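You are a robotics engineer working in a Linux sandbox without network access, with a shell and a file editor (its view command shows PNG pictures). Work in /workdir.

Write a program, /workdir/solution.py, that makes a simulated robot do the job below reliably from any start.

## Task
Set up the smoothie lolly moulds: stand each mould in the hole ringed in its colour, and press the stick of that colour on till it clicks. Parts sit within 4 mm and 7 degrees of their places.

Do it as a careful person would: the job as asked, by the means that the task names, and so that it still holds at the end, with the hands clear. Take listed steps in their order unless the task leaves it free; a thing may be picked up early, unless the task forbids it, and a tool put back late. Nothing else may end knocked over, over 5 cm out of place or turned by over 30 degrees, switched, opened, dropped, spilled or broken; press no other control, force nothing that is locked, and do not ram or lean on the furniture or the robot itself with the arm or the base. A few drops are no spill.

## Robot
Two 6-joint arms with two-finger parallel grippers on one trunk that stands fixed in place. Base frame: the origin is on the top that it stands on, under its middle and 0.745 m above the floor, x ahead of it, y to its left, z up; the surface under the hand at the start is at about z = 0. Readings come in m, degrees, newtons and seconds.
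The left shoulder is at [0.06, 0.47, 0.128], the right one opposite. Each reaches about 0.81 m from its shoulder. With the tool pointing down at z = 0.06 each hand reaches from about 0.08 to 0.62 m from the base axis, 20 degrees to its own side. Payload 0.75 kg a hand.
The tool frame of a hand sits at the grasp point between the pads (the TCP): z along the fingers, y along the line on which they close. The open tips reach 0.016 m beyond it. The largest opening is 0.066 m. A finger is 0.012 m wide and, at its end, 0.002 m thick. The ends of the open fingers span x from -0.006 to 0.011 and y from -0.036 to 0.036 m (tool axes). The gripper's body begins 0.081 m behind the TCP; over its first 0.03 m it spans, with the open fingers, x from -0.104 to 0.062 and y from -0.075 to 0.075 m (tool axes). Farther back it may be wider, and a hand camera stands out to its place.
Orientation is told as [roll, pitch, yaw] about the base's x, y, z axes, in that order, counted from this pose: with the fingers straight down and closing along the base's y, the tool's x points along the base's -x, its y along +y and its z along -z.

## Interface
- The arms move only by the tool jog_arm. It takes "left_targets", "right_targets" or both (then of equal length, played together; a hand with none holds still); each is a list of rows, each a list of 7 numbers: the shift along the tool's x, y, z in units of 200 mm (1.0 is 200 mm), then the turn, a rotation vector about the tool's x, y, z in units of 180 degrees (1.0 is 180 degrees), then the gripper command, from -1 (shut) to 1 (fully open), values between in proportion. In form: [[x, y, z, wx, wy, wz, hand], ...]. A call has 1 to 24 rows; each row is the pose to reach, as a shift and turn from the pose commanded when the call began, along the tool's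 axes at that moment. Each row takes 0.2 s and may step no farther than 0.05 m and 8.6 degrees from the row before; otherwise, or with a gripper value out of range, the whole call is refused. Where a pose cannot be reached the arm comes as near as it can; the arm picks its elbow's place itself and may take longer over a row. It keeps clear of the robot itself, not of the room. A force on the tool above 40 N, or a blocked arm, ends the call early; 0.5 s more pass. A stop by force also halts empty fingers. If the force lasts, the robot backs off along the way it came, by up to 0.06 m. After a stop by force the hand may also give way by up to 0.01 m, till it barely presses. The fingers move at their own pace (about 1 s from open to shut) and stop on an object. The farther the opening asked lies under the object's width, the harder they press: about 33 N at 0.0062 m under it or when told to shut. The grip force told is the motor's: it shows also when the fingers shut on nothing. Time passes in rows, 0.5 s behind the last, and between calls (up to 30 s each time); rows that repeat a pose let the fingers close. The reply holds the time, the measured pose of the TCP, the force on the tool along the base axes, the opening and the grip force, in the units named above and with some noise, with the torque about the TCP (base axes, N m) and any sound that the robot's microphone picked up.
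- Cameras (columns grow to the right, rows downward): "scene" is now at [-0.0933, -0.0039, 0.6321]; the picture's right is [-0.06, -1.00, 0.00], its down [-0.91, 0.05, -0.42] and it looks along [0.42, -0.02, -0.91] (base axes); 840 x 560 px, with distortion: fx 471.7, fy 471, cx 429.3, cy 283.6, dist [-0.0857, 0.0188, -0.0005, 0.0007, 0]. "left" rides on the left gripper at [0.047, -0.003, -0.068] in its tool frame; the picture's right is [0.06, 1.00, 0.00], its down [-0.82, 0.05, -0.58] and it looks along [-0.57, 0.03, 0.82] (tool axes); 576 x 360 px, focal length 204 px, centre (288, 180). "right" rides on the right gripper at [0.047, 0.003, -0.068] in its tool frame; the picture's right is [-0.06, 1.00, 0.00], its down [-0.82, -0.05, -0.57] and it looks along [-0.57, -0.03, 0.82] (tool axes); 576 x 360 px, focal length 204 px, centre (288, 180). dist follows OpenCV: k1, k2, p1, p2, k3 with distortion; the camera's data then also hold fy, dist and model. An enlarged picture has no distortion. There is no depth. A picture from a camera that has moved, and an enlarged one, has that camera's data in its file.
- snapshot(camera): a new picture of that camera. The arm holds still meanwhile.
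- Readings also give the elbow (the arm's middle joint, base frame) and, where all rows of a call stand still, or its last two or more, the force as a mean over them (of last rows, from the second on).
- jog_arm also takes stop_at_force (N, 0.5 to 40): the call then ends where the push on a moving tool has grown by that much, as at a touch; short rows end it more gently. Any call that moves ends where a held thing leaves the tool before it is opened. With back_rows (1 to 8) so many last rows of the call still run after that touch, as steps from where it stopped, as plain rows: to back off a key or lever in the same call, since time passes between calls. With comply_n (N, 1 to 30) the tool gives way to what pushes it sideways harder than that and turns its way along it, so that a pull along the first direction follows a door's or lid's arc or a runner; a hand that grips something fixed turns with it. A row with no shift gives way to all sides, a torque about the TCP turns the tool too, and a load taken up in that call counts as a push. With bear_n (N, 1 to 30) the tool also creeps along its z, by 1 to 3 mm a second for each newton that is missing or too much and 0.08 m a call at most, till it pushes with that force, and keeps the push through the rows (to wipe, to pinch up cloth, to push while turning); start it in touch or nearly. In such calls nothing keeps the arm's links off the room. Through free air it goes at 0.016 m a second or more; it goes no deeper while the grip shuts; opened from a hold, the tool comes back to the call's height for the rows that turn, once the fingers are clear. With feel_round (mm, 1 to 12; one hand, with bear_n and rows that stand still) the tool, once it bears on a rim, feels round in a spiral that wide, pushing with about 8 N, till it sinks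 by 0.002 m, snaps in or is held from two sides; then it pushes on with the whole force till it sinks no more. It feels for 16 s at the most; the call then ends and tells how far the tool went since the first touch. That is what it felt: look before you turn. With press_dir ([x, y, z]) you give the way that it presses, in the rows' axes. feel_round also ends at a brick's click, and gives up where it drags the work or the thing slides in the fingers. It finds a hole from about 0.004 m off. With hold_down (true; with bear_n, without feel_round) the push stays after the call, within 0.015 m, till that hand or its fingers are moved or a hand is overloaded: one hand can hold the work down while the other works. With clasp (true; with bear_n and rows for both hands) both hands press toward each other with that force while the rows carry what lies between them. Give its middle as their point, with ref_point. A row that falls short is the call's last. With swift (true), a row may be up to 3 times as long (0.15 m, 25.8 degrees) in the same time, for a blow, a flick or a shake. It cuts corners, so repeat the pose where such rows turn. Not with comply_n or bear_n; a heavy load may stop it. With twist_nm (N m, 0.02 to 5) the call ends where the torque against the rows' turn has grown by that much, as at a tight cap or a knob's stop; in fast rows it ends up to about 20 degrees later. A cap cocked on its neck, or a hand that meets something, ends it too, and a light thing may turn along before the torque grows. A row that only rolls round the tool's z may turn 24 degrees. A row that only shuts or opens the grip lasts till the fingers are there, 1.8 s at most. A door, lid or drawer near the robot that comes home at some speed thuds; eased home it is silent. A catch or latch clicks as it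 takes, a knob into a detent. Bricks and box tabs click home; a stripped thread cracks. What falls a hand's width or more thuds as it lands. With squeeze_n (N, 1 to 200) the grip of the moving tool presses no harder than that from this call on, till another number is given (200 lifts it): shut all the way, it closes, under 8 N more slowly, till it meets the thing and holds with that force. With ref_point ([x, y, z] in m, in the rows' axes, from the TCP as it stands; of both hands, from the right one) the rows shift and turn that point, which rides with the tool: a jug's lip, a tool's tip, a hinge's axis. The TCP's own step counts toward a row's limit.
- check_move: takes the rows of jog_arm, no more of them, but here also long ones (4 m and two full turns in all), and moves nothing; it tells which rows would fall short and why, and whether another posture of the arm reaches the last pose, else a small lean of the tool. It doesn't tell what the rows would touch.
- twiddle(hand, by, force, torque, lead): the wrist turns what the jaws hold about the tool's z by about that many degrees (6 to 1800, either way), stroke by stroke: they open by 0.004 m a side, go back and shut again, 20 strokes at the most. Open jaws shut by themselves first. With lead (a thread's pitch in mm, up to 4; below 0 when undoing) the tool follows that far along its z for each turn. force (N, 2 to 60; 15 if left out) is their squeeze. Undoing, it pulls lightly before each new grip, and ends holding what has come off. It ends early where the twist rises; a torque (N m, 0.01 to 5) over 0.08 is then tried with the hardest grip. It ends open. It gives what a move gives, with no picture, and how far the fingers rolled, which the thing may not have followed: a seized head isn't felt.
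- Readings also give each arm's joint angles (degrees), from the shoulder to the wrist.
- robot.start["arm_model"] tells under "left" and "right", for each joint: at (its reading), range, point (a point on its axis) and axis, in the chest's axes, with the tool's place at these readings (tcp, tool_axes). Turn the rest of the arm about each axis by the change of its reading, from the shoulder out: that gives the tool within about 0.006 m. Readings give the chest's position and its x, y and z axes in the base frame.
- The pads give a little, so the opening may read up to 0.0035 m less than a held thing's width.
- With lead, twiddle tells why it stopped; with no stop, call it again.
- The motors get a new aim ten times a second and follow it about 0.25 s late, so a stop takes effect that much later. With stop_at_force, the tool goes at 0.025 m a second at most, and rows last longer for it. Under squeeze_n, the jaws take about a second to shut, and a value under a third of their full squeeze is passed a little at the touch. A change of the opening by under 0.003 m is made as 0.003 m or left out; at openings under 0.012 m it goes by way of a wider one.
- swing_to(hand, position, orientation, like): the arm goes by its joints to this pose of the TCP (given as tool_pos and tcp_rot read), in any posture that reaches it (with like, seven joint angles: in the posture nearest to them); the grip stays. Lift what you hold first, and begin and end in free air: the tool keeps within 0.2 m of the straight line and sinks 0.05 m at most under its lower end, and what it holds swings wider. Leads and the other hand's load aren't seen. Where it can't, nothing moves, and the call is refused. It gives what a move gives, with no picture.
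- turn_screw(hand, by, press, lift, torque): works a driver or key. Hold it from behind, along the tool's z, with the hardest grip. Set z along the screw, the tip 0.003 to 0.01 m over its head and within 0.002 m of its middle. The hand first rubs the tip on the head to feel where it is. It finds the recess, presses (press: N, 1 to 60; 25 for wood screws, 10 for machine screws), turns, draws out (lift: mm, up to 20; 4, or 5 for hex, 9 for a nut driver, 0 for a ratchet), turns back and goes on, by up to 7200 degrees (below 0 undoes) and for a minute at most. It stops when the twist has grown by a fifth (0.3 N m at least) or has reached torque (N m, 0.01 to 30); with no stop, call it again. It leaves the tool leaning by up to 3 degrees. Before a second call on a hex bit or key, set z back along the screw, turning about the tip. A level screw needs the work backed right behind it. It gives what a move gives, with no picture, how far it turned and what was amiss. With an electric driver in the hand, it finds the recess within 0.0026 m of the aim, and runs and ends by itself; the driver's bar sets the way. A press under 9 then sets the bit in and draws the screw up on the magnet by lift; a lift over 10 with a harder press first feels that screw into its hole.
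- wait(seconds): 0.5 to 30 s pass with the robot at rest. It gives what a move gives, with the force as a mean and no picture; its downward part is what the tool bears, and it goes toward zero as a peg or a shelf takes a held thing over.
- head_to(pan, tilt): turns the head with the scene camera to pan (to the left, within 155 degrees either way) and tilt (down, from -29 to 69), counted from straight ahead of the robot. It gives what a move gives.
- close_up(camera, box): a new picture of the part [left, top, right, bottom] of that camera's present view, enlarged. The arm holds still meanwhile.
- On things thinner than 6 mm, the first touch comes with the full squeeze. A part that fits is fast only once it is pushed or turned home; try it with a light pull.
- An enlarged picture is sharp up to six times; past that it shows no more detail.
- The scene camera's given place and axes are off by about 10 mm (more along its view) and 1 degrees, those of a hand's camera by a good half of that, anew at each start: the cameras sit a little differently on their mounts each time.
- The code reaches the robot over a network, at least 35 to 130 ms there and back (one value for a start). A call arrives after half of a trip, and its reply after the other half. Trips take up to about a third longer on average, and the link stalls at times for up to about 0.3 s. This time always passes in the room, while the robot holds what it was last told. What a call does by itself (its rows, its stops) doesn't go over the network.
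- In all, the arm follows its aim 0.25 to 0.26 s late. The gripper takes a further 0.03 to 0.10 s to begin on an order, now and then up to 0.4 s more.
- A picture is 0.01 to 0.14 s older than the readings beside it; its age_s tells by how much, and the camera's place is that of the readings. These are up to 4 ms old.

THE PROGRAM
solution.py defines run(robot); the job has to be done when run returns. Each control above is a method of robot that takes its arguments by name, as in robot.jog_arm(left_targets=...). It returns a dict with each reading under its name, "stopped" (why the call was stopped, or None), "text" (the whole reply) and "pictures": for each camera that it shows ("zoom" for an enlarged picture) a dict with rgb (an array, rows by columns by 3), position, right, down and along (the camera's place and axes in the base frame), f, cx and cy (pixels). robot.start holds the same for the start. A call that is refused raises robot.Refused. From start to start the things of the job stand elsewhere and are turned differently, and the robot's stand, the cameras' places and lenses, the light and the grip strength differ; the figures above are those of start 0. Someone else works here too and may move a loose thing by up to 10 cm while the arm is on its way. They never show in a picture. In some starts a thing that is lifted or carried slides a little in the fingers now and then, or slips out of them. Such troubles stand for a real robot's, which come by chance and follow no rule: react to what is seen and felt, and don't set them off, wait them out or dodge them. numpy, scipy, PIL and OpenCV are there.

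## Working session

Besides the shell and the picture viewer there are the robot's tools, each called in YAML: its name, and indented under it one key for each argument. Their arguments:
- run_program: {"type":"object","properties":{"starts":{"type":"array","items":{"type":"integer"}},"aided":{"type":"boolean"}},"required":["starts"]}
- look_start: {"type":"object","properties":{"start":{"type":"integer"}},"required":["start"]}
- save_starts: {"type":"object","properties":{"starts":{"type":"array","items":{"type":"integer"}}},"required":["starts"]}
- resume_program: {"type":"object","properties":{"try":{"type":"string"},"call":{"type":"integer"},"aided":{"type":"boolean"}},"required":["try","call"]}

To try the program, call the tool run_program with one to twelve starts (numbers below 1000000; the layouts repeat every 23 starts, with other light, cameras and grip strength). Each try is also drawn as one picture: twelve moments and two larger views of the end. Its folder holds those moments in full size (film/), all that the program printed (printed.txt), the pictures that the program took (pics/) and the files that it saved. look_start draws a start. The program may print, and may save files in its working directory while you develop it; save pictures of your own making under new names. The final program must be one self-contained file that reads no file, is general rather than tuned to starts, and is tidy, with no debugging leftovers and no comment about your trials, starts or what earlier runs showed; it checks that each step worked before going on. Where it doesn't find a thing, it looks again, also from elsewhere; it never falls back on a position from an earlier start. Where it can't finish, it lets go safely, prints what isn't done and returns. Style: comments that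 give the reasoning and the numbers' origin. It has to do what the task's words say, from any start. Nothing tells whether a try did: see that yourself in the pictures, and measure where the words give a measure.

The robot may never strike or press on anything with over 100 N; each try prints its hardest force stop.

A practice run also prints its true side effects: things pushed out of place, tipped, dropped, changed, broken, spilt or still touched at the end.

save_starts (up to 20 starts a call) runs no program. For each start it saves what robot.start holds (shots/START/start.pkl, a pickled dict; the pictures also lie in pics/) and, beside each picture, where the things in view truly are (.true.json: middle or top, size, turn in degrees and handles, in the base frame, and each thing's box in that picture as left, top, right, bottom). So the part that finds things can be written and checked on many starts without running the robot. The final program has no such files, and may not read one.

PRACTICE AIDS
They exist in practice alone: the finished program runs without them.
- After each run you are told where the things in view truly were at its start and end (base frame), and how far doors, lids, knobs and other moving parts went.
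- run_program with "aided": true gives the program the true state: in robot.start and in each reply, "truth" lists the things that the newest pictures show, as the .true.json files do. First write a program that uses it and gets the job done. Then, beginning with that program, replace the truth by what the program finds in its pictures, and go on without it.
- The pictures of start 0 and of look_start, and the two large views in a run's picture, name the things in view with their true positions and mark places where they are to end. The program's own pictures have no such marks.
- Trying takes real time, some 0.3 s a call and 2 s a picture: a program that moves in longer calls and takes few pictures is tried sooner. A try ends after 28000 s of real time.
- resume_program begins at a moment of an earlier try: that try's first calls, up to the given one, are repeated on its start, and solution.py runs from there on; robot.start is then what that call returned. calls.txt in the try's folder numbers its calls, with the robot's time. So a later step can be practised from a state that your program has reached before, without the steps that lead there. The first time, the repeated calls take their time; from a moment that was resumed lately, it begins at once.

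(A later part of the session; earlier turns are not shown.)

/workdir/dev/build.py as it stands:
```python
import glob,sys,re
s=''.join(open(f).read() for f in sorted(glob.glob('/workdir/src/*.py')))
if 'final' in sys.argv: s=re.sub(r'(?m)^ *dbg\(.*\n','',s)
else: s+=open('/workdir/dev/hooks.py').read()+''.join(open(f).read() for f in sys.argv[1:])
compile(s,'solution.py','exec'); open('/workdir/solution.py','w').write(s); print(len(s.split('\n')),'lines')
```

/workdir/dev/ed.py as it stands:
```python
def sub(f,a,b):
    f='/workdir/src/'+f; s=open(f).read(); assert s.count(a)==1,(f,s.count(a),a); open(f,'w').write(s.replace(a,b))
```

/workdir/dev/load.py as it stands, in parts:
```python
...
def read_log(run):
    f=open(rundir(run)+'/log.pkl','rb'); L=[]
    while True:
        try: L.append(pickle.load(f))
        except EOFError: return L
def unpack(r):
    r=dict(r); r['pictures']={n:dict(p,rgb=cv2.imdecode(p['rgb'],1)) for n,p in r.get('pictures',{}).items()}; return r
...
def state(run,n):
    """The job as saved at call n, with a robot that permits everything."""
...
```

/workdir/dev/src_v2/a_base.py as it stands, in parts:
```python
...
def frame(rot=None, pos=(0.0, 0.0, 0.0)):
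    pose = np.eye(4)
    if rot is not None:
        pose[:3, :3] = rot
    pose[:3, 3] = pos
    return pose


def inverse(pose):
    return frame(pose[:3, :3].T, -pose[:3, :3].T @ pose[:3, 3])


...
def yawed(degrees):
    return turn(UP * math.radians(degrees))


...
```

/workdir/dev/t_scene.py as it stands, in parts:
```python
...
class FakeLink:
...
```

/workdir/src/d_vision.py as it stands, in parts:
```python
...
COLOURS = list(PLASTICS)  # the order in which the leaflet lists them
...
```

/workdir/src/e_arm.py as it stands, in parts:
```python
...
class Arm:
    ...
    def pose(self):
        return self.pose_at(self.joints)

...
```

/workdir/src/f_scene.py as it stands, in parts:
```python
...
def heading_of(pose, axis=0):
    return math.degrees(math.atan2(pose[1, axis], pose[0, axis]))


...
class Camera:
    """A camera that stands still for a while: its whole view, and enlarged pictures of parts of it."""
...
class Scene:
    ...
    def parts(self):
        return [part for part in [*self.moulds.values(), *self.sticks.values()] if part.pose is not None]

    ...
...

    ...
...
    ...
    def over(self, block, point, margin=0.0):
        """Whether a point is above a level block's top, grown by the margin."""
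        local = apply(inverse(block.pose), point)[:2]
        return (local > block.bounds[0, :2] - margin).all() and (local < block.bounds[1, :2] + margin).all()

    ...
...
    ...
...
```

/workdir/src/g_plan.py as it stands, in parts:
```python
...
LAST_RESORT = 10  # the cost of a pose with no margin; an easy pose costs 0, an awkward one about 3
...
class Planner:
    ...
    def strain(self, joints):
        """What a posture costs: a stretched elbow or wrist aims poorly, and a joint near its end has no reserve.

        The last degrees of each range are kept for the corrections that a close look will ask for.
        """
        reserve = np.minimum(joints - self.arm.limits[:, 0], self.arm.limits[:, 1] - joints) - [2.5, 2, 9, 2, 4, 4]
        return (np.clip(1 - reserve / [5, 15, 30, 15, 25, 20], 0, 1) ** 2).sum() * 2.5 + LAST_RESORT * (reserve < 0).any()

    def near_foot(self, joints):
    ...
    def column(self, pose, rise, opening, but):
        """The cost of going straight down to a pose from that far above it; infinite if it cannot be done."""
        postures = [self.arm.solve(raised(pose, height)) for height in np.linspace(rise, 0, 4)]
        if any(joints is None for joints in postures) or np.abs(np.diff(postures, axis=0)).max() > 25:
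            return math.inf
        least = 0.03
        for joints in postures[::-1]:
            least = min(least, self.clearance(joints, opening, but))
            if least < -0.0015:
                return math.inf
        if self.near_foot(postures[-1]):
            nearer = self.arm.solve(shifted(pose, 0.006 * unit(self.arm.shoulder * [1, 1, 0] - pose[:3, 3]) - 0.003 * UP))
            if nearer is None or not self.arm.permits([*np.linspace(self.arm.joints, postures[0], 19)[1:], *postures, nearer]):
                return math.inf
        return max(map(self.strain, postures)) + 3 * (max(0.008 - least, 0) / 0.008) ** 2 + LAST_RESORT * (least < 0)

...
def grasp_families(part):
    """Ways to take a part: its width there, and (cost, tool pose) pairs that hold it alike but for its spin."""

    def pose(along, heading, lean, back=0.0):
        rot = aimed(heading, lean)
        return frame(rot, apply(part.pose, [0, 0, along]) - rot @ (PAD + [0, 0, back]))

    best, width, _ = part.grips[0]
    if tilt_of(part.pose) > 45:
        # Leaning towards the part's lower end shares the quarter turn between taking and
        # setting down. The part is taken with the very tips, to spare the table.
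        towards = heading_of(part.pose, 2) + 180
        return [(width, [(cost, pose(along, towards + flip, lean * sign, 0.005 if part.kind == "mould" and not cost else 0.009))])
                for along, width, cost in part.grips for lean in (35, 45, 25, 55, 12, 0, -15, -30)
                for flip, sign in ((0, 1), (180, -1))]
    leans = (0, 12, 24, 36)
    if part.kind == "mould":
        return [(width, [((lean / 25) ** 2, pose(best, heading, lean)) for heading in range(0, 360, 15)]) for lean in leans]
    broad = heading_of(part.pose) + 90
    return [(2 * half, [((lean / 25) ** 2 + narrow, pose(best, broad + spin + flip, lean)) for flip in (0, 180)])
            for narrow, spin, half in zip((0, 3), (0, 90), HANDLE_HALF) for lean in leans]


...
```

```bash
        self.find_sheets(camera.whole)
        return True

    def track_stand(self, camera):
        """Finds the stand again and tells how far it has been moved. What stands in it has gone along."""
        stand, was = self.stand, self.stand.pose
        group = [stand] + [part for part in self.parts() if self.over(stand, part.pose[:3, 3])]

        def move_to(pose):
            motion = pose @ inverse(stand.pose)
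            for thing in group:
                thing.pose = motion @ thing.pose

        def guesses():
            yield was
            view = camera.whole
            move_to(was)
            look = Outline(was, [edge for thing in group for edge in visible_edges(view, thing, thing.pose, self.screens(thing))])
            steps = np.linspace(-0.1, 0.1, 5)
            slid = [slide_onto(view, look, was @ frame(yawed(yaw), (x, y, 0)), (), 0.028)
                    for x in steps for y in steps for yaw in range(-30, 31, 6)]
            for pose, _ in sorted(slid, key=lambda entry: -entry[1])[:3]:
                yield self.dropped_to(view, pose, STAND_TOP)

        for guess in guesses():
            move_to(guess)
            view = camera.around(guess[:3, 3], 0.11)
            for reach in (0.006, 0.003):
                found = fit([view], stand, stand.pose, (0.01, 3, 0.005, 0.00001), self.screens(stand), reach=reach)
                move_to(found.pose)
            dbg("stand", found, (stand.pose - was)[:3, 3] * 1000)
            if found.good(0.5, 80):
                return np.abs(apply(stand.pose, stand.bounds) - apply(was, stand.bounds)).max()
        move_to(was)
        raise Setback("the stand was not found again")

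'''+s[b:]
a=s.index('    def locate(self, part)'); b=s.index('    def find_rack')
s=s[:a]+'''    def locate(self, camera, part):
        """Finds a part anew: the whole picture suggests places, and enlarged pictures decide."""
        whole = camera.whole
        taken = [other for other in self.parts() if other.colour == part.colour]
        places = []
        for pixel in patches_of(whole, part.colour):
            if not any(np.linalg.norm(whole.project(other.pose[:3, 3]) - pixel) < 10 for other in taken):
                places += self.explain(whole, part, pixel)[:1]
        best = (0.0, None)
        for _, rough in sorted(places, key=lambda entry: -entry[0])[:3]:
            middle = apply(rough.pose, part.middle * 0.5)
            view = camera.around(middle)
            best = max([best] + self.explain(view, part, view.project(middle))[:1], key=lambda entry: entry[0])
            if best[1] and best[1].good(0.8, 60):
                break
        dbg("locate", part, best[1], best[0], len(places))
        if best[1] and best[1].good(0.55, 40):
            part.pose = best[1].pose

    def locate_missing(self, camera):
        """A second pass helps a part that is half hidden by one that was found after it."""
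        for _ in range(2):
            for part in self.missing():
                if part.kind != "stick":
                    self.find_rack()
                self.locate(camera, part)
        self.find_rack()

'''+s[b:]
a=s.index('    def survey(self)')
s=s[:a]+'''    def confirm(self, camera, part):
        """Looks whether a part is still where it was last seen; if not, its pose is forgotten."""
        view, screens = camera.around(part.pose[:3, 3]), self.screens(part)
        found = fit([view], part, part.pose, (2.0, 5.0, 0.003, 0.001), screens, reach=0.004)
        if not found.good(0.7):
            leaning = fit([view], part, part.pose, (6.0, 5.0, 0.008, 0.001), screens, reach=0.009)
            found = max(found, leaning, key=lambda result: result.quality)
        dbg("confirm", part, found)
        # One picture from so far says little about height, so that is kept.
        part.pose = self.dropped_to(view, found.pose, part.pose[2, 3]) if found.good(0.55, 30) else None

    def survey(self):
        """With the hands out of the way: finds what is not known yet or no longer where it was."""
        camera = Camera(self.head_picture)
        if self.stand is not None:
            self.track_stand(camera)
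        elif not self.level_on_stand(camera):
            raise Setback("the stand was not found")
        for part in self.parts():
            self.confirm(camera, part)
        self.locate_missing(camera)
'''
s=s.replace('''found = fit([view], part, pose, (1.0, 20.0, 0.008, 0.001), screens, reach=0.008)''','''# In a hole it may lean.
                    found = fit([view], part, pose, (4 if ground == STAND_FLOOR else 1, 20, 0.008, 0.001), screens, reach=0.008)''')
open('/workdir/src/f_scene.py','w').write(s)
sub('b_things.py','''class Fingers:''','''class Outline:
    """Edges as they were seen from one side, to be sought nearby as one piece."""

    def __init__(self, pose, edges):
        self.pose, self.seen = pose, edges

    def edges(self, view, pose):
        motion = pose @ inverse(self.pose)
        return [Edge(apply(motion, edge.points), edge.normals, edge.tint, edge.shade) for edge in self.seen]


class Fingers:''')
E
python3 /tmp/e3.py && cat > ../src/h_job.py <<'E'


# --------------------------------------------------------------------------
# Taking a part and setting it down, with a look before every close move.
# --------------------------------------------------------------------------

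class Handler(Planner):
    """The steps of the job for one arm. Each raises a Setback if its check fails."""

    def __init__(self, arm, scene):
        super().__init__(arm, scene)
        self.origin = None  # where the held part was taken

    def park(self):
        """Out of the head's view of the work, and out of the other arm's way."""
        arm = self.arm
        pose = frame(aimed(0), (0.30, math.copysign(0.50, arm.shoulder[1]), 0.27))
        if np.linalg.norm(arm.pose[:3, 3] - pose[:3, 3]) > 0.03:
            if self.scene.stand is None:
                arm.glide(pose, 0.025)
            else:
                self.travel(pose)

    def calibrate(self):
        """Looks at the rings from several postures, to learn how far the arm's readings are off."""
        arm, stand = self.arm, self.scene.stand
        arm.aim_opening = FULL_OPENING
        arm.set_errors(np.zeros(18))
        views, sightings = [], []
        for joints in self.view_poses(7):
            arm.follow(self.route(joints))
            views.append(arm.look())
            if len(views) == 1:
                arm.find_mount(views)
            view, screens = arm.seen_from(views[-1], arm.pose), self.scene.screens(stand)
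            start = slide_onto(view, stand, stand.pose, (), 0.05)[0]
            rough = fit([view], stand, stand.pose, (6, 6, 0.03, 0.03), start=start, reach=0.016)
            view.pose = stand.pose @ inverse(rough.pose) @ view.pose
            found = fit([view], stand, stand.pose, (6, 6, 0.03, 0.03), screens, reach=0.004)
            dbg("sight", arm.side, rough, found)
            if found.good(0.6, 50):
                # The joints' play adds about 0.1 degrees and 0.4 mm to what the picture leaves open.
                doubt = np.linalg.inv(found.information) + np.diag([math.radians(0.1) ** 2] * 3 + [0.0004 ** 2] * 3)
                camera = stand.pose @ inverse(found.pose) @ view.pose
                sightings.append((arm.joints, camera, np.linalg.inv(np.linalg.cholesky(doubt)), stand.pose[:3, 3]))
                arm.calibrate(sightings)
        if not arm.find_mount(views) or len(sightings) < 4:
            raise Setback(f"the {arm.side} hand's camera did not see enough")
        misses = arm.calibrate(sightings)
        dbg("calibrated", arm.side, misses, arm.errors, (arm.mount - arm.told_mount)[:3, 3] * 1000)
        if np.median(misses) > 3:
            raise Setback(f"the {arm.side} hand's pictures do not agree")

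    def search(self):
        """Looks down from the hand, here and there, for the parts that the head does not see."""
        arm, scene = self.arm, self.scene
        side = math.copysign(1, arm.shoulder[1])
        for x, y, heading in ((0.25, 0.1, -60), (0.1, 0.15, -90), (0.38, 0.25, -20), (0.38, 0.55, 20), (0.15, 0.72, 70)):
            joints = arm.solve(frame(aimed(side * heading, 20), (x, side * y, 0.26)))
            if scene.missing() and joints is not None and self.clearance(joints, FULL_OPENING) > 0.025:
                arm.aim_opening = FULL_OPENING
                arm.follow(self.route(joints))
                scene.locate_missing(Camera(arm.look))

    def spot(self, part, lean=1.0):
        """Finds a resting part in a picture from the hand, near where it is expected."""
        view, screens = self.arm.look(), self.scene.screens(part)
        starts = part.pose, slide_onto(view, part, part.pose, screens, 0.012)[0]
        found = max((fit([view], part, part.pose, (lean, 12, 0.008, 0.002), screens, start) for start in starts),
                    key=lambda found: found.quality)
        dbg("spot", part, found)
        if not found.good(0.5, 30):
            raise Setback(f"the {part} is not where it was expected")
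        part.pose = found.pose

    def check_hold(self, view):
        """Measures how the part sits in the fingers. They leave it free to slide and to swing between the pads."""
        arm, part, tool = self.arm, self.arm.held, self.arm.pose
        if arm.has_lost():
            raise Setback(f"the {part} slipped out of the fingers")
        shape, screens = Pinched(part, arm.hold), self.scene.screens(part)
        best = fit([view], shape, tool @ arm.hold, (1.5, 3, 0.003, 0.003), screens, reach=0.005)
        if not best.good(0.7):
            moved = []
            for degrees, slide in itertools.product((0, 8, -8, 18, -18, 30, -30), (0, -0.007, 0.007)):
                swung = tool @ frame(None, PAD) @ frame(turn([0, math.radians(degrees), 0])) @ frame(None, -PAD) @ arm.hold
                moved.append(fit([view], shape, raised(swung, slide), (4, 4, 0.005, 0.005), screens, reach=0.005))
            # The hold that was known is given up only for one that fits clearly better.
            other = max(moved, key=lambda found: found.quality)
            best = other if other.quality > best.quality + 0.12 else best
        dbg("hold", part, best, inverse(tool) @ best.pose)
        if not best.good(0.45):
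            raise Setback(f"the {part} does not sit right in the fingers")
        arm.hold, part.pose = inverse(tool) @ best.pose, best.pose

    def closed_on(self, part):
        """The hold that the shut fingers give: they centre the part, and square a handle to their pads."""
        arm = self.arm
        hold = inverse(arm.pose) @ part.pose
        axis, origin = hold[:3, 2], hold[:3, 3]
        if part.kind != "mould":
            face = hold[:3, int(arm.opening > sum(HANDLE_HALF) - 0.0015)]
            spin = (angle_about(axis, face, np.array([0.0, 1.0, 0.0])) + 90) % 180 - 90
            hold = hold @ frame(yawed(spin))
        nearest = origin + axis * ((PAD - origin) @ axis)
        return shifted(hold, [0, -nearest[1], 0])

    def rise(self, height):
        """Straight up by that much, or as far as the arm reaches. A move after a push may end low and is repeated."""
        arm = self.arm
        top = raised(arm.pose, height)
        for _ in range(2):
            for short in np.arange(0, top[2, 3] - arm.pose[2, 3] - 0.006, 0.01):
                path = arm.line(arm.pose, arm.joints, raised(top, -short), 0.01)
                if path and min(self.clearance(joints, arm.opening, self.scene.parts()) for joints in path[-3:]) > -0.002:
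                    arm.follow(path)
                    break

    def take(self, part, grasp):
        arm, hold = self.arm, inverse(grasp.pose) @ part.pose
        arm.aim_opening = grasp.width + TAKING_GAP
        self.travel(raised(grasp.pose, PICK_RISE))
        self.spot(part)
        arm.glide(raised(part.pose @ inverse(hold), PICK_RISE / 2), 0.01)
        self.spot(part)
        pose = part.pose @ inverse(hold)
        arm.settle(raised(pose, PICK_RISE / 2), level=0.0012, height=0.01)
        arm.glide(pose, 0.01, tolerance=0.008)
        arm.settle(pose, level=0.0012, height=0.0012)
        dbg("at grasp", (pose - arm.pose)[:3, 3] * 1000)
        arm.grip(SHUT, squeeze_n=part.squeeze)
        dbg("gripped", arm.opening, arm.link.reading[arm.side + "_finger_force"])
        # The pads give, and a mould's collar does too: the opening reads up to 5 mm less than the width.
        if not -0.009 < arm.opening - grasp.width < 0.004 or arm.opening < 0.005:
            arm.grip(grasp.width + TAKING_GAP)
            raise Setback(f"the fingers missed the {part}")
        self.origin = Goal(part, part.pose, PICK_RISE)
        arm.held, arm.held_width, arm.hold = part, grasp.width, self.closed_on(part)
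        self.rise(PICK_RISE)
        self.check_hold(arm.look())

    def aim(self, goal, planned):
        """The tool's pose, near the planned one, that puts the held part at its goal.

        Both are measured in one picture, so that the errors of arm and camera cancel.
        """
        arm, view, target, place = self.arm, self.arm.look(), goal.into, goal.pose[:3, 3]
        self.check_hold(view)
        if target is not None:
            found = fit([view], target, target.pose, (0.5, 0.5, 0.003, 0.002), self.scene.screens(target), reach=0.005)
            dbg("goal", target, found)
            if found.good(0.45, 20):
                place = apply(found.pose @ inverse(target.pose), place)
            elif found.sought >= 40:
                raise Setback(f"the place for the {goal.part} is not as expected")
        would_be = planned @ arm.hold
        return frame(swing(would_be[:3, 2], goal.pose[:3, 2]) @ would_be[:3, :3], place) @ inverse(arm.hold)

    def put(self, goal):
        arm, part = self.arm, goal.part
        pose = goal.release(self, arm.held_width, arm.hold)[1]
        if pose is None:
            raise Setback(f"the {part} cannot be set down there as it sits in the fingers")
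        self.travel(raised(pose, goal.rise))
        pose = self.aim(goal, pose)
        arm.settle(raised(pose, goal.rise - 0.004), apply(arm.hold, [0, 0, part.bounds[0, 2]]), 0.001, 0.003)
        dbg("over goal", (raised(pose, goal.rise - 0.004) - arm.pose)[:3, 3] * 1000)
        if isinstance(goal.into, Mould):
            self.press(goal, pose)
            part = arm.held = self.scene.join(goal.into, part)
        else:
            self.lower(goal, pose)
        self.let_go()
        self.spot(part, lean=3.0)

    def lower(self, goal, pose):
        """Down to 1 mm over the goal: the last look comes when the part's end is already in its hole."""
        arm, part = self.arm, goal.part
        if goal.into is not None:
            arm.glide(raised(pose, 0.02), 0.008, tolerance=0.008)
            pose = self.aim(goal, pose)
            if part.pose[2, 3] > goal.pose[2, 3] + 0.03:
                raise Setback(f"the {part} caught on the edge of its hole")
            arm.settle(raised(pose, 0.02), apply(arm.hold, [0, 0, -0.06]), 0.0007, 0.003)
        arm.glide(raised(pose, 0.002), 0.006, tolerance=0.008)
        arm.settle(raised(pose, 0.001), apply(arm.hold, part.middle), 0.001, 0.001, 3)
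        dbg("set down", (raised(pose, 0.001) - arm.pose)[:3, 3] * 1000)

    def press(self, goal, pose):
        """Brings the plug to the mouth and bears down till it snaps; if it does not, lifts it and aims anew."""
        arm = self.arm
        for feel in ({}, {}, {"feel_round": 3}):
            arm.glide(raised(pose, 0.035), 0.008, tolerance=0.008)
            pose = self.aim(goal, pose)
            arm.settle(raised(pose, PLUG_DEPTH + 0.004), arm.hold[:3, 3], 0.0005, 0.0015)
            arm.link.heard.clear()
            arm.glide(raised(pose, 0.004), 0.002)
            dbg("entered", (arm.pose - pose)[:3, 3] * 1000)
            # Push fits go home under 6 to 30 N. More than the first push is tried only on a plug that is in the mouth.
            for force in (12, 20, 30):
                arm.bear(force, **(feel if force == 12 else {}))
                dbg("pressed", force, (arm.pose - pose)[:3, 3] * 1000, arm.link.heard)
                if "snap" in arm.link.heard or arm.pose[2, 3] - pose[2, 3] > PLUG_DEPTH - 0.002:
                    break
            arm.ease_off()
            if "snap" in arm.link.heard:
                return
        raise Setback(f"the {goal.part} did not click")

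    def let_go(self):
        """Opens the fingers and lifts them well over the part before anything moves sideways."""
        arm = self.arm
        arm.held.pose = arm.pose @ arm.hold
        arm.held = None
        arm.grip(arm.held_width + LEAVING_GAP)
        self.rise(0.06)

    def back_off(self):
        """Up, till the fingers and their load are over the tallest thing."""
        arm = self.arm
        if arm.held:
            arm.link.call("wait", seconds=1)  # the time that the fingers take to shut if they are empty
            if arm.has_lost():
                arm.held.pose, arm.held = None, None
        points = np.vstack([[[0, 0, 0.016]]] + ([apply(arm.hold, np.vstack(arm.held.pieces))] if arm.held else []))
        self.rise(STAND_FLOOR + MOULD_LENGTH + HANDLE_TOP + 0.02 - apply(arm.pose, points)[:, 2].min())

    def set_aside(self):
        """Puts the held part back where it was, or else on the nearest free spot."""
        arm, part = self.arm, self.arm.held
        self.check_hold(arm.look())
        for goal in [self.origin] + sorted(spare_goals(self.scene, part), key=lambda goal: goal.distance(arm.pose))[:150]:
            if goal.is_free(self.scene) and goal.release(self, arm.held_width, arm.hold)[0] < LAST_RESORT:
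                return self.put(goal)
        raise Setback(f"there is no place to put the {part} down")

    def lay_down(self):
        """The last resort: opens the fingers with their load just over a free spot."""
        arm, part = self.arm, self.arm.held
        depth = max(arm.pose[2, 3] - apply(arm.pose @ arm.hold, np.vstack(part.pieces))[:, 2].min(), 0.02)
        for point in sorted(self.scene.free_ground(part, 0.05), key=lambda point: np.linalg.norm(point - arm.pose[:3, 3])):
            pose = frame(arm.pose[:3, :3], point + UP * (depth + 0.005))
            if self.column(pose, 0.05, arm.held_width + LEAVING_GAP, (part,)) < LAST_RESORT:
                self.travel(raised(pose, 0.05))
                arm.glide(pose, 0.008)
                break
        self.let_go()
        part.pose = None
E
cat > /tmp/e4.py <<'E'
import sys; sys.path.insert(0,'/workdir/dev')
from ed import sub
sub('d_vision.py','''    """A fitted pose, the share of the outline that lay on an edge, and how many points did."""

    def __init__(self, pose, quality, count, information):
        self.pose, self.quality, self.count, self.information = pose, quality, count, information
''','''    """A fitted pose, how many points of its outline were sought, and how many lay on an edge."""

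    def __init__(self, pose, sought, count, information):
        self.pose, self.sought, self.count, self.information = pose, sought, count, information
        self.quality = count / max(sought, 1)
''')
sub('d_vision.py','''Fit(pose, count / max(len(weights), 1), count, information)''','''Fit(pose, len(weights), count, information)''')
sub('e_arm.py','''            self.follow([joints + step * (i + 1) / count for i in range(count)])
        return apply(pose, point) - apply(self.pose, point)
''','''            self.follow([joints + step * (i + 1) / count for i in range(count)])
''')
sub('f_scene.py','''    def head_picture(self, box):''','''    def join(self, mould, stick):
        """From the click on, the two are one thing."""
        del self.sticks[stick.colour]
        self.moulds[mould.colour] = Lolly(mould, stick)
        return self.moulds[mould.colour]

    def head_picture(self, box):''')
s=open('/workdir/src/i_job.py').read()
a=s.index('        self.carries = collections'); b=s.index('    def plan(self')
s=s[:a]+'''        self.head = robot.start["head pan, tilt"]
        self.carries = collections.Counter()
        self.searches = 0

    def in_place(self, mould):
        """A little within the task's 4 mm and 7 degrees, measured at the mouth, where a lean shows most."""
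        if mould.pose is None:
            return False
        return np.linalg.norm((mould.pose - seat(self.scene, mould).pose)[:3, 3]) < 0.004 and tilt_of(mould.pose) < 6

    def to_do(self):
        """Moulds before sticks and the back row first, as on the leaflet; in a row, the far end first.

        So a hand that has to lean never reaches over what it has already set down.
        """
        scene = self.scene
        for parts in ([mould for mould in scene.moulds.values() if not self.in_place(mould)],
                      [stick for stick in scene.sticks.values() if self.in_place(scene.moulds[stick.colour])]):
            parts = [part for part in parts if part.pose is not None and self.carries[part] < 8]
            side = np.sign(sum(part.pose[1, 3] - scene.stand.pose[1, 3] for part in parts))
            yield from sorted(parts, key=lambda part: (COLOURS.index(part.colour) // 3, side * seat(scene, part).pose[1, 3]))

'''+s[b:]
s=s.replace('''        handler.take(part, grasp)
        handler.put(goal)
        return True
''','''        try:
            handler.take(part, grasp)
            handler.put(goal)
        except Setback:
            part.failures[grasp.name] += 1
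            raise
        return True
''')
s=s.replace('''        """Both arms, while the rings are still free; the left one last, as it has the first work to do."""
        for handler in self.handlers[::-1]:
            if not handler.arm.calibrated:
                self.make_room_for(handler)
                handler.calibrate()
''','''        """Both arms, while the rings are still free. It holds only if the stand has stayed where it was."""
        for handler in self.handlers:
            if not handler.arm.calibrated:
                handler.calibrate()
                handler.park()
                if self.scene.track_stand(Camera(self.scene.head_picture)) > 0.002:
                    raise Setback("the stand has been moved")
                handler.arm.calibrated = True

    def look_round(self, find):
        """Turns the head to each side and ahead till the search succeeds, and then back."""
        pan, tilt = self.head
        for left, up in ((35, 5), (-35, 5), (0, 20), (80, 0), (-80, 0)):
            self.link.call("head_to", pan=pan + left, tilt=tilt - up)
            if find(Camera(self.scene.head_picture)):
                break
        self.link.call("head_to", pan=pan, tilt=tilt)

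    def search(self):
        """A part that has not been found may be in any move's way, so it is sought before the work goes on."""
        self.searches += 1
        self.look_round(self.scene.locate_missing)
        for handler in self.handlers:
            handler.search()
            handler.park()
''')
s=s.replace('''                self.scene.survey()
                self.calibrate()
''','''                if self.scene.stand is None and not self.scene.level_on_stand(Camera(self.scene.head_picture)):
                    self.look_round(self.scene.level_on_stand)
                    if self.scene.stand is None:
                        return
                self.scene.survey()
                self.calibrate()
                if self.scene.missing() and self.searches < 3:
                    self.search()
''')
s=s.replace('''        parts = [*self.scene.moulds.values(), *self.scene.sticks.values()]
        return [str(part) for part in parts if not self.in_place(part)]
''','''        moulds = [mould for mould in self.scene.moulds.values() if not self.in_place(mould)]
        return [str(part) for part in moulds + list(self.scene.sticks.values())]
''')
open('/workdir/src/i_job.py','w').write(s)
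sub('f_scene.py','''        if self.stand is not None:
            self.track_stand(camera)
        elif not self.level_on_stand(camera):
            raise Setback("the stand was not found")
''','''        self.track_stand(camera)
''')
sub('f_scene.py','''        """A second pass helps a part that is half hidden by one that was found after it."""''','''        """Whether all parts are known now. A second pass helps one that is half hidden by a later find."""''')
sub('f_scene.py','''                self.locate(camera, part)
        self.find_rack()
''','''                self.locate(camera, part)
        self.find_rack()
        return not self.missing()
''')
E
python3 /tmp/e4.py; python3 - <<'E'
import pickle
d=pickle.load(open('/workdir/shots/0/start.pkl','rb')); print([k for k in d], d['head pan, tilt'])
s=open('/workdir/dev/hooks.py').read()
s=s.replace('''t = STATE["truth"].get(f"{prev.colour} lolly {prev.kind}"); j''','''t = STATE["truth"].get(f"{prev.colour} lolly {prev.kind.replace('lolly','stick')}"); j''')
s=s.replace('''t = STATE["truth"].get(f"{thing.colour} lolly {thing.kind}") if''','''t = STATE["truth"].get(f"{thing.colour} lolly {thing.kind.replace('lolly','stick')}") if''')
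s=s.replace('''def _plain(o): return dict(o.__dict__, cls=type(o).__name__)''','''def _plain(o): return dict({k: v for k, v in o.__dict__.items() if k not in ("members", "failures")}, cls=type(o).__name__)''')
s=s.replace('''if isinstance(a, Fit) and args[0] != "sight":''','''if isinstance(a, Fit) and args[0] not in ("sight", "stand"):''')
s=s.replace('''            if isinstance(t, dict): STATE["truth"][t["name"]] = t
''','''            if isinstance(t, dict):
                o = STATE["truth"].get(t["name"]); STATE["truth"][t["name"]] = t; j = STATE["job"]
                held = [f"{h.arm.held.colour} lolly" for h in j.handlers if h.arm.held] if j and hasattr(j, "handlers") else []
                if o and "centre" in t and "towel" not in t["name"] and not any(t["name"].startswith(h) for h in held) and (np.linalg.norm(np.subtract(o["centre"], t["centre"])) > 0.005 or abs(o.get("tilt", 0) - t.get("tilt", 0)) > 4):
                    dbg("MOVED", t["name"], name, o["centre"], o.get("tilt"), o.get("yaw"), "->", t["centre"], t.get("tilt"), t.get("yaw"))
''')
s=s.replace('''if r.get("stopped") or any(w in r["text"] for w in ("sound", "thud", "hear")): dbg("EVENT", name, r["text"])''','''if r.get("stopped") or r.get("heard", "snap") not in ("snap", None): dbg("EVENT", name, r.get("stopped"), r.get("heard"))''')
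s=s.replace('''def _fmt(a, prev):
    if isinstance(a, Fit):
        s = f"q{a.quality:.2f} n{a.count}"
''','''def _fmt(a, prev):
    if isinstance(a, Fit):
        s = f"q{a.quality:.2f} n{a.count}"
        if getattr(prev, "pose", 0) is None: s += f" tilt{tilt_of(a.pose):.1f}"
''')
s=s.replace('''class _P(pickle.Pickler):''','''class _P(pickle.Pickler):''')
open('/workdir/dev/hooks.py','w').write(s)
s=open('/workdir/dev/cases.py').read()
s=s.replace('''    if d['cls'] in('Mould','Stick'): o.__init__(d['colour'],d['pose'])
''','''    if d['cls'] in('Mould','Stick'): o.__init__(d['colour'],d['pose'])
    elif d['cls']=='Lolly': o.__init__(Mould(d['colour']),Stick(d['colour'],d['pose']))
''')
open('/workdir/dev/cases.py','w').write(s)
s=open('/workdir/dev/t_plan.py').read()
s=s.replace("if p.kind=='stick' and goal.into: p.clicked=True","if p.kind=='stick' and goal.into: j.scene.join(goal.into,p)")
open('/workdir/dev/t_plan.py','w').write(s)
E
cd /workdir; cat dev/all_plan.sh; python3 dev/build.py; python3 -m pyflakes solution.py 2>&1 | head; export OMP_NUM_THREADS=1 OPENBLAS_NUM_THREADS=1; (python3 dev/t_plan.py 0 1 2 3 4 5 6 7 8 9 10 11 > /tmp/a.txt 2>&1 &); python3 dev/t_plan.py 12 13 14 15 16 17 18 19 20 21 22 > /tmp/b.txt 2>&1; sleep 15; cat /tmp/a.txt /tmp/b.txt | sed 's/ views \[7, 7\]//' | cut -c1-420
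```

```text
['stopped', 'text', 'clock', 'left_tool_pos', 'left_tcp_rot', 'left_wrist_force', 'left_torque', 'left_width', 'left_finger_force', 'left_joint angles', 'left_elbow', 'right_tool_pos', 'right_tcp_rot', 'right_wrist_force', 'right_torque', 'right_width', 'right_finger_force', 'right_joint angles', 'right_elbow', 'chest position', 'chest axes', 'head pan, tilt', 'pictures', 'arm_model'] [-3.3, 65.2]
cd /workdir; python3 dev/t_plan.py $(seq 0 2 22) > /tmp/a.txt 2>&1 & python3 dev/t_plan.py $(seq 1 2 22) > /tmp/b.txt 2>&1; wait; sort -n /tmp/a.txt /tmp/b.txt | sed 's/views \[7, 7\]//'
2028 lines
python3.13: No module named pyflakes
0 st[0.2 0. ]: rs:r 1.2+16.0 w11 h78/l24>h90/l24; os:r 3.3+2.2 w11 h-259/l36>h-270/l36; ok 2s 21
1 st[0.2 0.1]: gs:r 3.0+1.3 w11 h87/l36>h90/l36; rs:r 0.0+0.1 w11 h78/l0>h90/l0 RELAY[ 0.2 -0.1  0.1]; os:r 3.2+4.5 w11 h-259/l36>h-270/l36; ys:r 1.1+3.0 w11 h-266/l24>h-270/l24; ok 2s 27
2 st[0.2 0. ]: pm:l 0.6+1.5 w42 h78/l-35>h-135/l49; rs:r 1.2+16.0 w11 h78/l24>h90/l24; os:r 3.3+2.1 w11 h-259/l36>h-270/l36; ok 2s 14
3 st[0.2 0. ]: rs:r 1.2+16.0 w11 h78/l24>h90/l24; os:r 3.3+2.2 w11 h-259/l36>h-270/l36; ok 2s 31
4 st[ 0.2 -0. ]: om:l 1.1+0.4 w42 h-74/l0>h-135/l0 RELAY[0.2 0.2 0. ]; om:l 2.2+1.0 w42 h-135/l45>h15/l-40; rs:r 3.4+2.9 w11 h78/l36>h90/l36; ok 8s 34
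5 st[0.2 0. ]: rs:r 1.2+16.0 w11 h78/l24>h90/l24; os:r 3.3+2.2 w11 h-259/l36>h-270/l36; ok 2s 32
6 st[0.2 0. ]: rs:r 1.2+16.0 w11 h78/l24>h90/l24; os:r 3.3+2.1 w11 h-259/l36>h-270/l36; ok 2s 18
7 st[0.2 0. ]: om:l 1.7+0.3 w35 h-85/l-15>h-135/l-15 RELAY[0.3 0.3 0. ]; om:l 2.0+0.9 w42 h-135/l45>h0/l-40; rs:r 1.2+16.0 w11 h78/l24>h90/l24; os:r 3.3+2.2 w11 h-259/l36>h-270/l36; ok 7s 32
8 st[0.3 0.1]: gm:l 0.7+1.8 w42 h-260/l-35>h-120/l50; gs:r 2.9+3.4 w11 h87/l36>h90/l36; rs:r 2.9+1.6 w11 h78/l36>h90/l36; ok 2s 24
9 st[ 0.3 -0. ]: ok 1s 4
10 st[ 0.3 -0. ]: bm:l 2.5+1.6 w35 h-178/l30>h-45/l30 RELAY[0.4 0.4 0. ]; bm:l 0.4+1.4 w42 h-45/l-35>h-135/l50; ok 7s 10
11 st[ 0.3 -0.1]: pm:l 0.0+0.1 w42 h-45/l0>h-60/l0 RELAY[0.4 0.  0.1]; ok 2s 14
12 st[ 0.3 -0.1]: pm:l 0.9+0.7 w42 h80/l-35>h-90/l50; ok 2s 8
13 st[ 0.3 -0. ]: gm:l 1.1+1.5 w42 h-258/l-35>h-150/l49; ok 2s 9
14 st[ 0.2 -0. ]: rs:r 3.4+2.9 w11 h78/l36>h90/l36; ok 2s 30
15 st[ 0.2 -0. ]: om:l 1.5+0.5 w42 h-85/l-15>h-135/l-15 RELAY[0.2 0.2 0. ]; om:l 2.1+1.0 w42 h-135/l45>h15/l-40; rs:r 3.4+2.9 w11 h78/l36>h90/l36; ok 9s 24
16 st[0.2 0. ]: bm:l 2.1+0.2 w35 h1/l-30>h45/l-30 RELAY[0.3 0.4 0. ]; bm:l 1.4+1.8 w42 h-135/l-35>h-120/l50; om:l 5.7+0.6 w32 h-98/l-30>h-90/l-30 RELAY[0.3 0.4 0. ]; om:l 2.2+0.9 w42 h-90/l45>h0/l-40; rs:r 1.2+16.0 w11 h78/l24>h90/l24; os:r 3.3+2.2 w11 h-259/l36>h-270/l36; ok 9s 30
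17 st[0.3 0.1]: gs:r 2.9+3.4 w11 h87/l36>h90/l36; rs:r 2.9+1.6 w11 h78/l36>h90/l36; ok 1s 23
18 st[0.2 0.1]: pm:l 21.0+1.7 w32 h-26/l30>h-45/l30 RELAY[0.4 0.5 0. ]; pm:l 0.3+1.5 w42 h-45/l-35>h-150/l50; om:l 1.9+0.4 w35 h-84/l-15>h-135/l-15 RELAY[0.3 0.3 0. ]; om:l 2.0+0.6 w42 h-135/l45>h0/l-40; gs:r 3.0+1.2 w11 h87/l36>h90/l36; rs:r 0.0+0.1 w11 h78/l0>h90/l0 RELAY[ 0.2 -0.1  0.1]; os:r 3.2+4.5 w11 h-259/l36>h-270/l36; ys:r 1.1+3.0 w11 h-266/l24>h-270/l24; ok 10s 65
19 st[ 0.3 -0.1]: ok 2s 8
20 st[0.2 0. ]: om:l 3.9+0.7 w42 h-210/l24>h-135/l24; rs:r 1.2+16.0 w11 h78/l24>h90/l24; os:r 3.3+2.1 w11 h-259/l36>h-270/l36; ok 2s 9
21 st[ 0.2 -0. ]: rs:r 3.4+2.9 w11 h78/l36>h90/l36; ok 1s 14
22 st[ 0.2 -0. ]: bm:l 10.8+1.7 w32 h-190/l30>h-45/l30 RELAY[0.4 0.5 0. ]; bm:l 0.4+1.5 w42 h-45/l-35>h-150/l50; gm:l 2.0+1.0 w42 h-75/l35>h30/l-49; rs:r 3.4+2.9 w11 h78/l36>h90/l36; ok 3s 10
```

```bash
cd /workdir; cat > /tmp/e5.py <<'E'
import sys; sys.path.insert(0,'/workdir/dev')
from ed import sub
sub('g_plan.py','''        reserve = np.minimum(joints - self.arm.limits[:, 0], self.arm.limits[:, 1] - joints) - [2.5, 2, 9, 2, 4, 4]
        return (np.clip(1 - reserve / [5, 15, 30, 15, 25, 20], 0, 1) ** 2).sum() * 2.5 + LAST_RESORT * (reserve < 0).any()
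''','''        kept = np.array([2.5, 2, 9, 2, 4, 4])
        reserve = np.minimum(joints - self.arm.limits[:, 0], self.arm.limits[:, 1] - joints) - kept
        return ((np.clip(1 - reserve / [5, 15, 30, 15, 25, 20], 0, 1) ** 2).sum() * 2.5
                + LAST_RESORT * max((-reserve / kept).max(), 0))
''')
sub('g_plan.py','''/ 0.008) ** 2 + LAST_RESORT * (least < 0)''','''/ 0.008) ** 2 + LAST_RESORT * max(-least / 0.0015, 0)''')
sub('g_plan.py','''    leans = (0, 12, 24, 36)
''','''    leans = (0, 12, 24, 36, 45)
''')
sub('h_job.py','''tool @ arm.hold, (1.5, 3, 0.003, 0.003)''','''tool @ arm.hold, (1.5, 1, 0.003, 0.003)''')
sub('h_job.py','''(4, 4, 0.005, 0.005)''','''(4, 2, 0.005, 0.005)''')
E
python3 /tmp/e5.py; export OMP_NUM_THREADS=1 OPENBLAS_NUM_THREADS=1; (python3 dev/t_plan.py 0 1 4 8 20 > /tmp/a.txt 2>&1 &); python3 dev/t_plan.py 16 18 22 > /tmp/b.txt 2>&1; sleep 3; cat /tmp/a.txt /tmp/b.txt | sed 's/ views \[7, 7\]//' | cut -c1-420; python3 dev/t_scene.py 0 12
```

```text
0 st[0.2 0. ]: rs:r 5.4+4.8 w11 h78/l45>h90/l45; os:r 3.3+2.2 w11 h-259/l36>h-270/l36; ok 2s 22
1 st[0.2 0.1]: gs:r 3.0+1.3 w11 h87/l36>h90/l36; rs:l 5.1+2.1 w11 h-102/l45>h-90/l45; os:r 3.2+4.5 w11 h-259/l36>h-270/l36; ys:r 1.1+3.0 w11 h-266/l24>h-270/l24; ok 2s 29
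4 st[ 0.2 -0. ]: om:l 1.1+0.4 w42 h-74/l0>h-135/l0 RELAY[0.2 0.2 0. ]; om:l 2.2+1.0 w42 h-135/l45>h15/l-40; rs:r 3.4+2.9 w11 h78/l36>h90/l36; ok 8s 36
8 st[0.3 0.1]: gm:l 0.7+1.8 w42 h-260/l-35>h-120/l50; gs:r 5.2+0.9 w11 h87/l45>h90/l45; rs:r 2.9+1.6 w11 h78/l36>h90/l36; ok 2s 29
20 st[0.2 0. ]: om:l 3.9+0.7 w42 h-210/l24>h-135/l24; rs:r 5.4+4.8 w11 h78/l45>h90/l45; os:r 3.3+2.1 w11 h-259/l36>h-270/l36; ok 2s 13
16 st[0.2 0. ]: bm:l 2.1+0.2 w35 h1/l-30>h45/l-30 RELAY[0.3 0.4 0. ]; bm:l 1.4+1.8 w42 h-135/l-35>h-120/l50; om:l 5.7+0.6 w32 h-98/l-30>h-90/l-30 RELAY[0.3 0.4 0. ]; om:l 2.2+0.9 w42 h-90/l45>h0/l-40; rs:r 5.4+4.8 w11 h78/l45>h90/l45; os:r 3.3+2.2 w11 h-259/l36>h-270/l36; ok 10s 31
18 st[0.2 0.1]: pm:l 15.2+1.7 w32 h-26/l30>h-45/l30 RELAY[0.4 0.5 0. ]; pm:l 0.3+1.5 w42 h-45/l-35>h-150/l50; om:l 1.9+0.4 w35 h-84/l-15>h-135/l-15 RELAY[0.3 0.3 0. ]; om:l 2.0+0.6 w42 h-135/l45>h0/l-40; gs:r 3.0+1.2 w11 h87/l36>h90/l36; rs:l 5.1+2.1 w11 h-102/l45>h-90/l45; os:r 3.2+4.5 w11 h-259/l36>h-270/l36; ys:r 1.1+3.0 w11 h-266/l24>h-270/l24; ok 9s 66
22 st[ 0.2 -0. ]: bm:l 10.8+1.7 w32 h-190/l30>h-45/l30 RELAY[0.4 0.5 0. ]; bm:l 0.4+1.5 w42 h-45/l-35>h-150/l50; gm:l 2.0+1.0 w42 h-75/l35>h30/l-49; rs:r 3.4+2.9 w11 h78/l36>h90/l36; ok 3s 12Traceback (most recent call last):
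  File "/workdir/dev/t_scene.py", line 30, in <module>
    for s in map(int,sys.argv[1:]): one(s,len(sys.argv)==2)
                                    ~~~^^^^^^^^^^^^^^^^^^^^
  File "/workdir/dev/t_scene.py", line 18, in one
    try: sc.survey()
         ~~~~~~~~~^^
  File "/workdir/src/f_scene.py", line 304, in survey
    self.track_stand(camera)
    ~~~~~~~~~~~~~~~~^^^^^^^^
  File "/workdir/src/f_scene.py", line 133, in track_stand
    stand, was = self.stand, self.stand.pose
                             ^^^^^^^^^^^^^^^
AttributeError: 'NoneType' object has no attribute 'pose'
```

```bash
cd /workdir; sed -i 's/    try: sc.survey()/    try: sc.level_on_stand(Camera(sc.head_picture)); sc.survey()/' dev/t_scene.py; cat > dev/t_track.py <<'E'
from t_scene import *
def test(run,sn,seed=0,n=4):
    L=read_log(run); j=state(run,sn); sc=j.scene
    i=max(i for i in range(sn+1) if L[i][0]=='snapshot' and L[i][1]['camera']=='scene'); sc.link=FakeLink(unpack(L[i][2]))
    for c in COLOURS:
        for p in (sc.moulds[c],sc.sticks[c]): p.failures=collections.Counter()
        if getattr(sc.sticks[c],'clicked',0): sc.join(sc.moulds[c],sc.sticks[c])
    cam=Camera(sc.head_picture); STATE['quiet']=False; print('still',sc.track_stand(cam)); 
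    for p in sc.parts():
        if p.kind=='lolly': sc.confirm(cam,p)
    sc.locate_missing(cam)
    true=sc.stand.pose; rng=np.random.default_rng(seed); group=[sc.stand]+[p for p in sc.parts() if sc.over(sc.stand,p.pose[:3,3])]; keep=[g.pose for g in group]
    for _ in range(n):
        a=rng.uniform(0,6.3); M=true@frame(yawed(rng.uniform(-25,25)),rng.uniform(.02,.1)*np.array([np.cos(a),np.sin(a),0]))@inverse(true)
        for g,k in zip(group,keep): g.pose=M@k
        t=time.time()
        try: sc.track_stand(cam); print(len(group),'err',(sc.stand.pose-true)[:3,3]*1000,heading_of(sc.stand.pose)-heading_of(true),time.time()-t)
        except Setback as e: print(e)
test('15_47',385); test('15_62',242,n=3)
E
cd dev; python3 t_track.py
```

```text
[0 p0] stand q0.89 n290 [ 0.  0. -0.]
still 0.00013402452489469363
[0 p0] confirm purple-lolly q0.61 n94 d[-1.  -0.4 -0.1] tilt1.3
[0 p0] confirm blue-lolly q0.64 n96 d[-0.8  0.1 -0.1] tilt0.9
[0 p0] confirm yellow-lolly q0.63 n93 d[-1.6 -0.2 -0. ] tilt2.9
[0 p0] confirm orange-lolly q0.59 n83 d[-0.4 -1.  -0. ] tilt1.2
[0 p0] confirm red-lolly q0.56 n81 d[-0.7 -0.6 -0. ] tilt1.0
[0 p0] locate green-lolly q0.72 n131 tilt9.1 0.01518 1
[0 p0] stand q0.05 n14 [0.4 1.3 0. ]
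[0 p0] stand q0.96 n286 [15.1 17.7 -0. ]
7 err [ 0. -0.  0.] -0.015707458214956505 1.562760591506958
[0 p0] stand q0.00 n0 [ 0. -0. -0.]
[0 p0] stand q0.95 n284 [-92.6  -9.2   0. ]
7 err [-0. -0.  0.] -0.0022047747020355613 1.3781342506408691
[0 p0] stand q0.00 n0 [0. 0. 0.]
[0 p0] stand q0.95 n283 [49.6 39.6 -0. ]
7 err [-0. -0.  0.] 0.0012183741341690868 1.6196203231811523
[0 p0] stand q0.17 n50 [-0.5  1.3  0. ]
[0 p0] stand q0.96 n285 [-18.6   7.8   0. ]
7 err [-0. -0.  0.] -0.015553129180122027 1.4912686347961426Traceback (most recent call last):
  File "/workdir/dev/t_track.py", line 19, in <module>
    test('15_47',385); test('15_62',242,n=3)
                       ~~~~^^^^^^^^^^^^^^^^^
  File "/workdir/dev/t_track.py", line 3, in test
    L=read_log(run); j=state(run,sn); sc=j.scene
                       ~~~~~^^^^^^^^
  File "/workdir/dev/load.py", line 62, in state
    j=STATE['job']=U(open(rundir(run)+f'/state{n}.pkl','rb')).load(); return j
                     ~~~~^^^^^^^^^^^^^^^^^^^^^^^^^^^^^^^^^^^
FileNotFoundError: [Errno 2] No such file or directory: '/workdir/runs/015_start62/state242.pkl'
```

```bash
cd /workdir; python3 dev/build.py
```

```text
2030 lines
```

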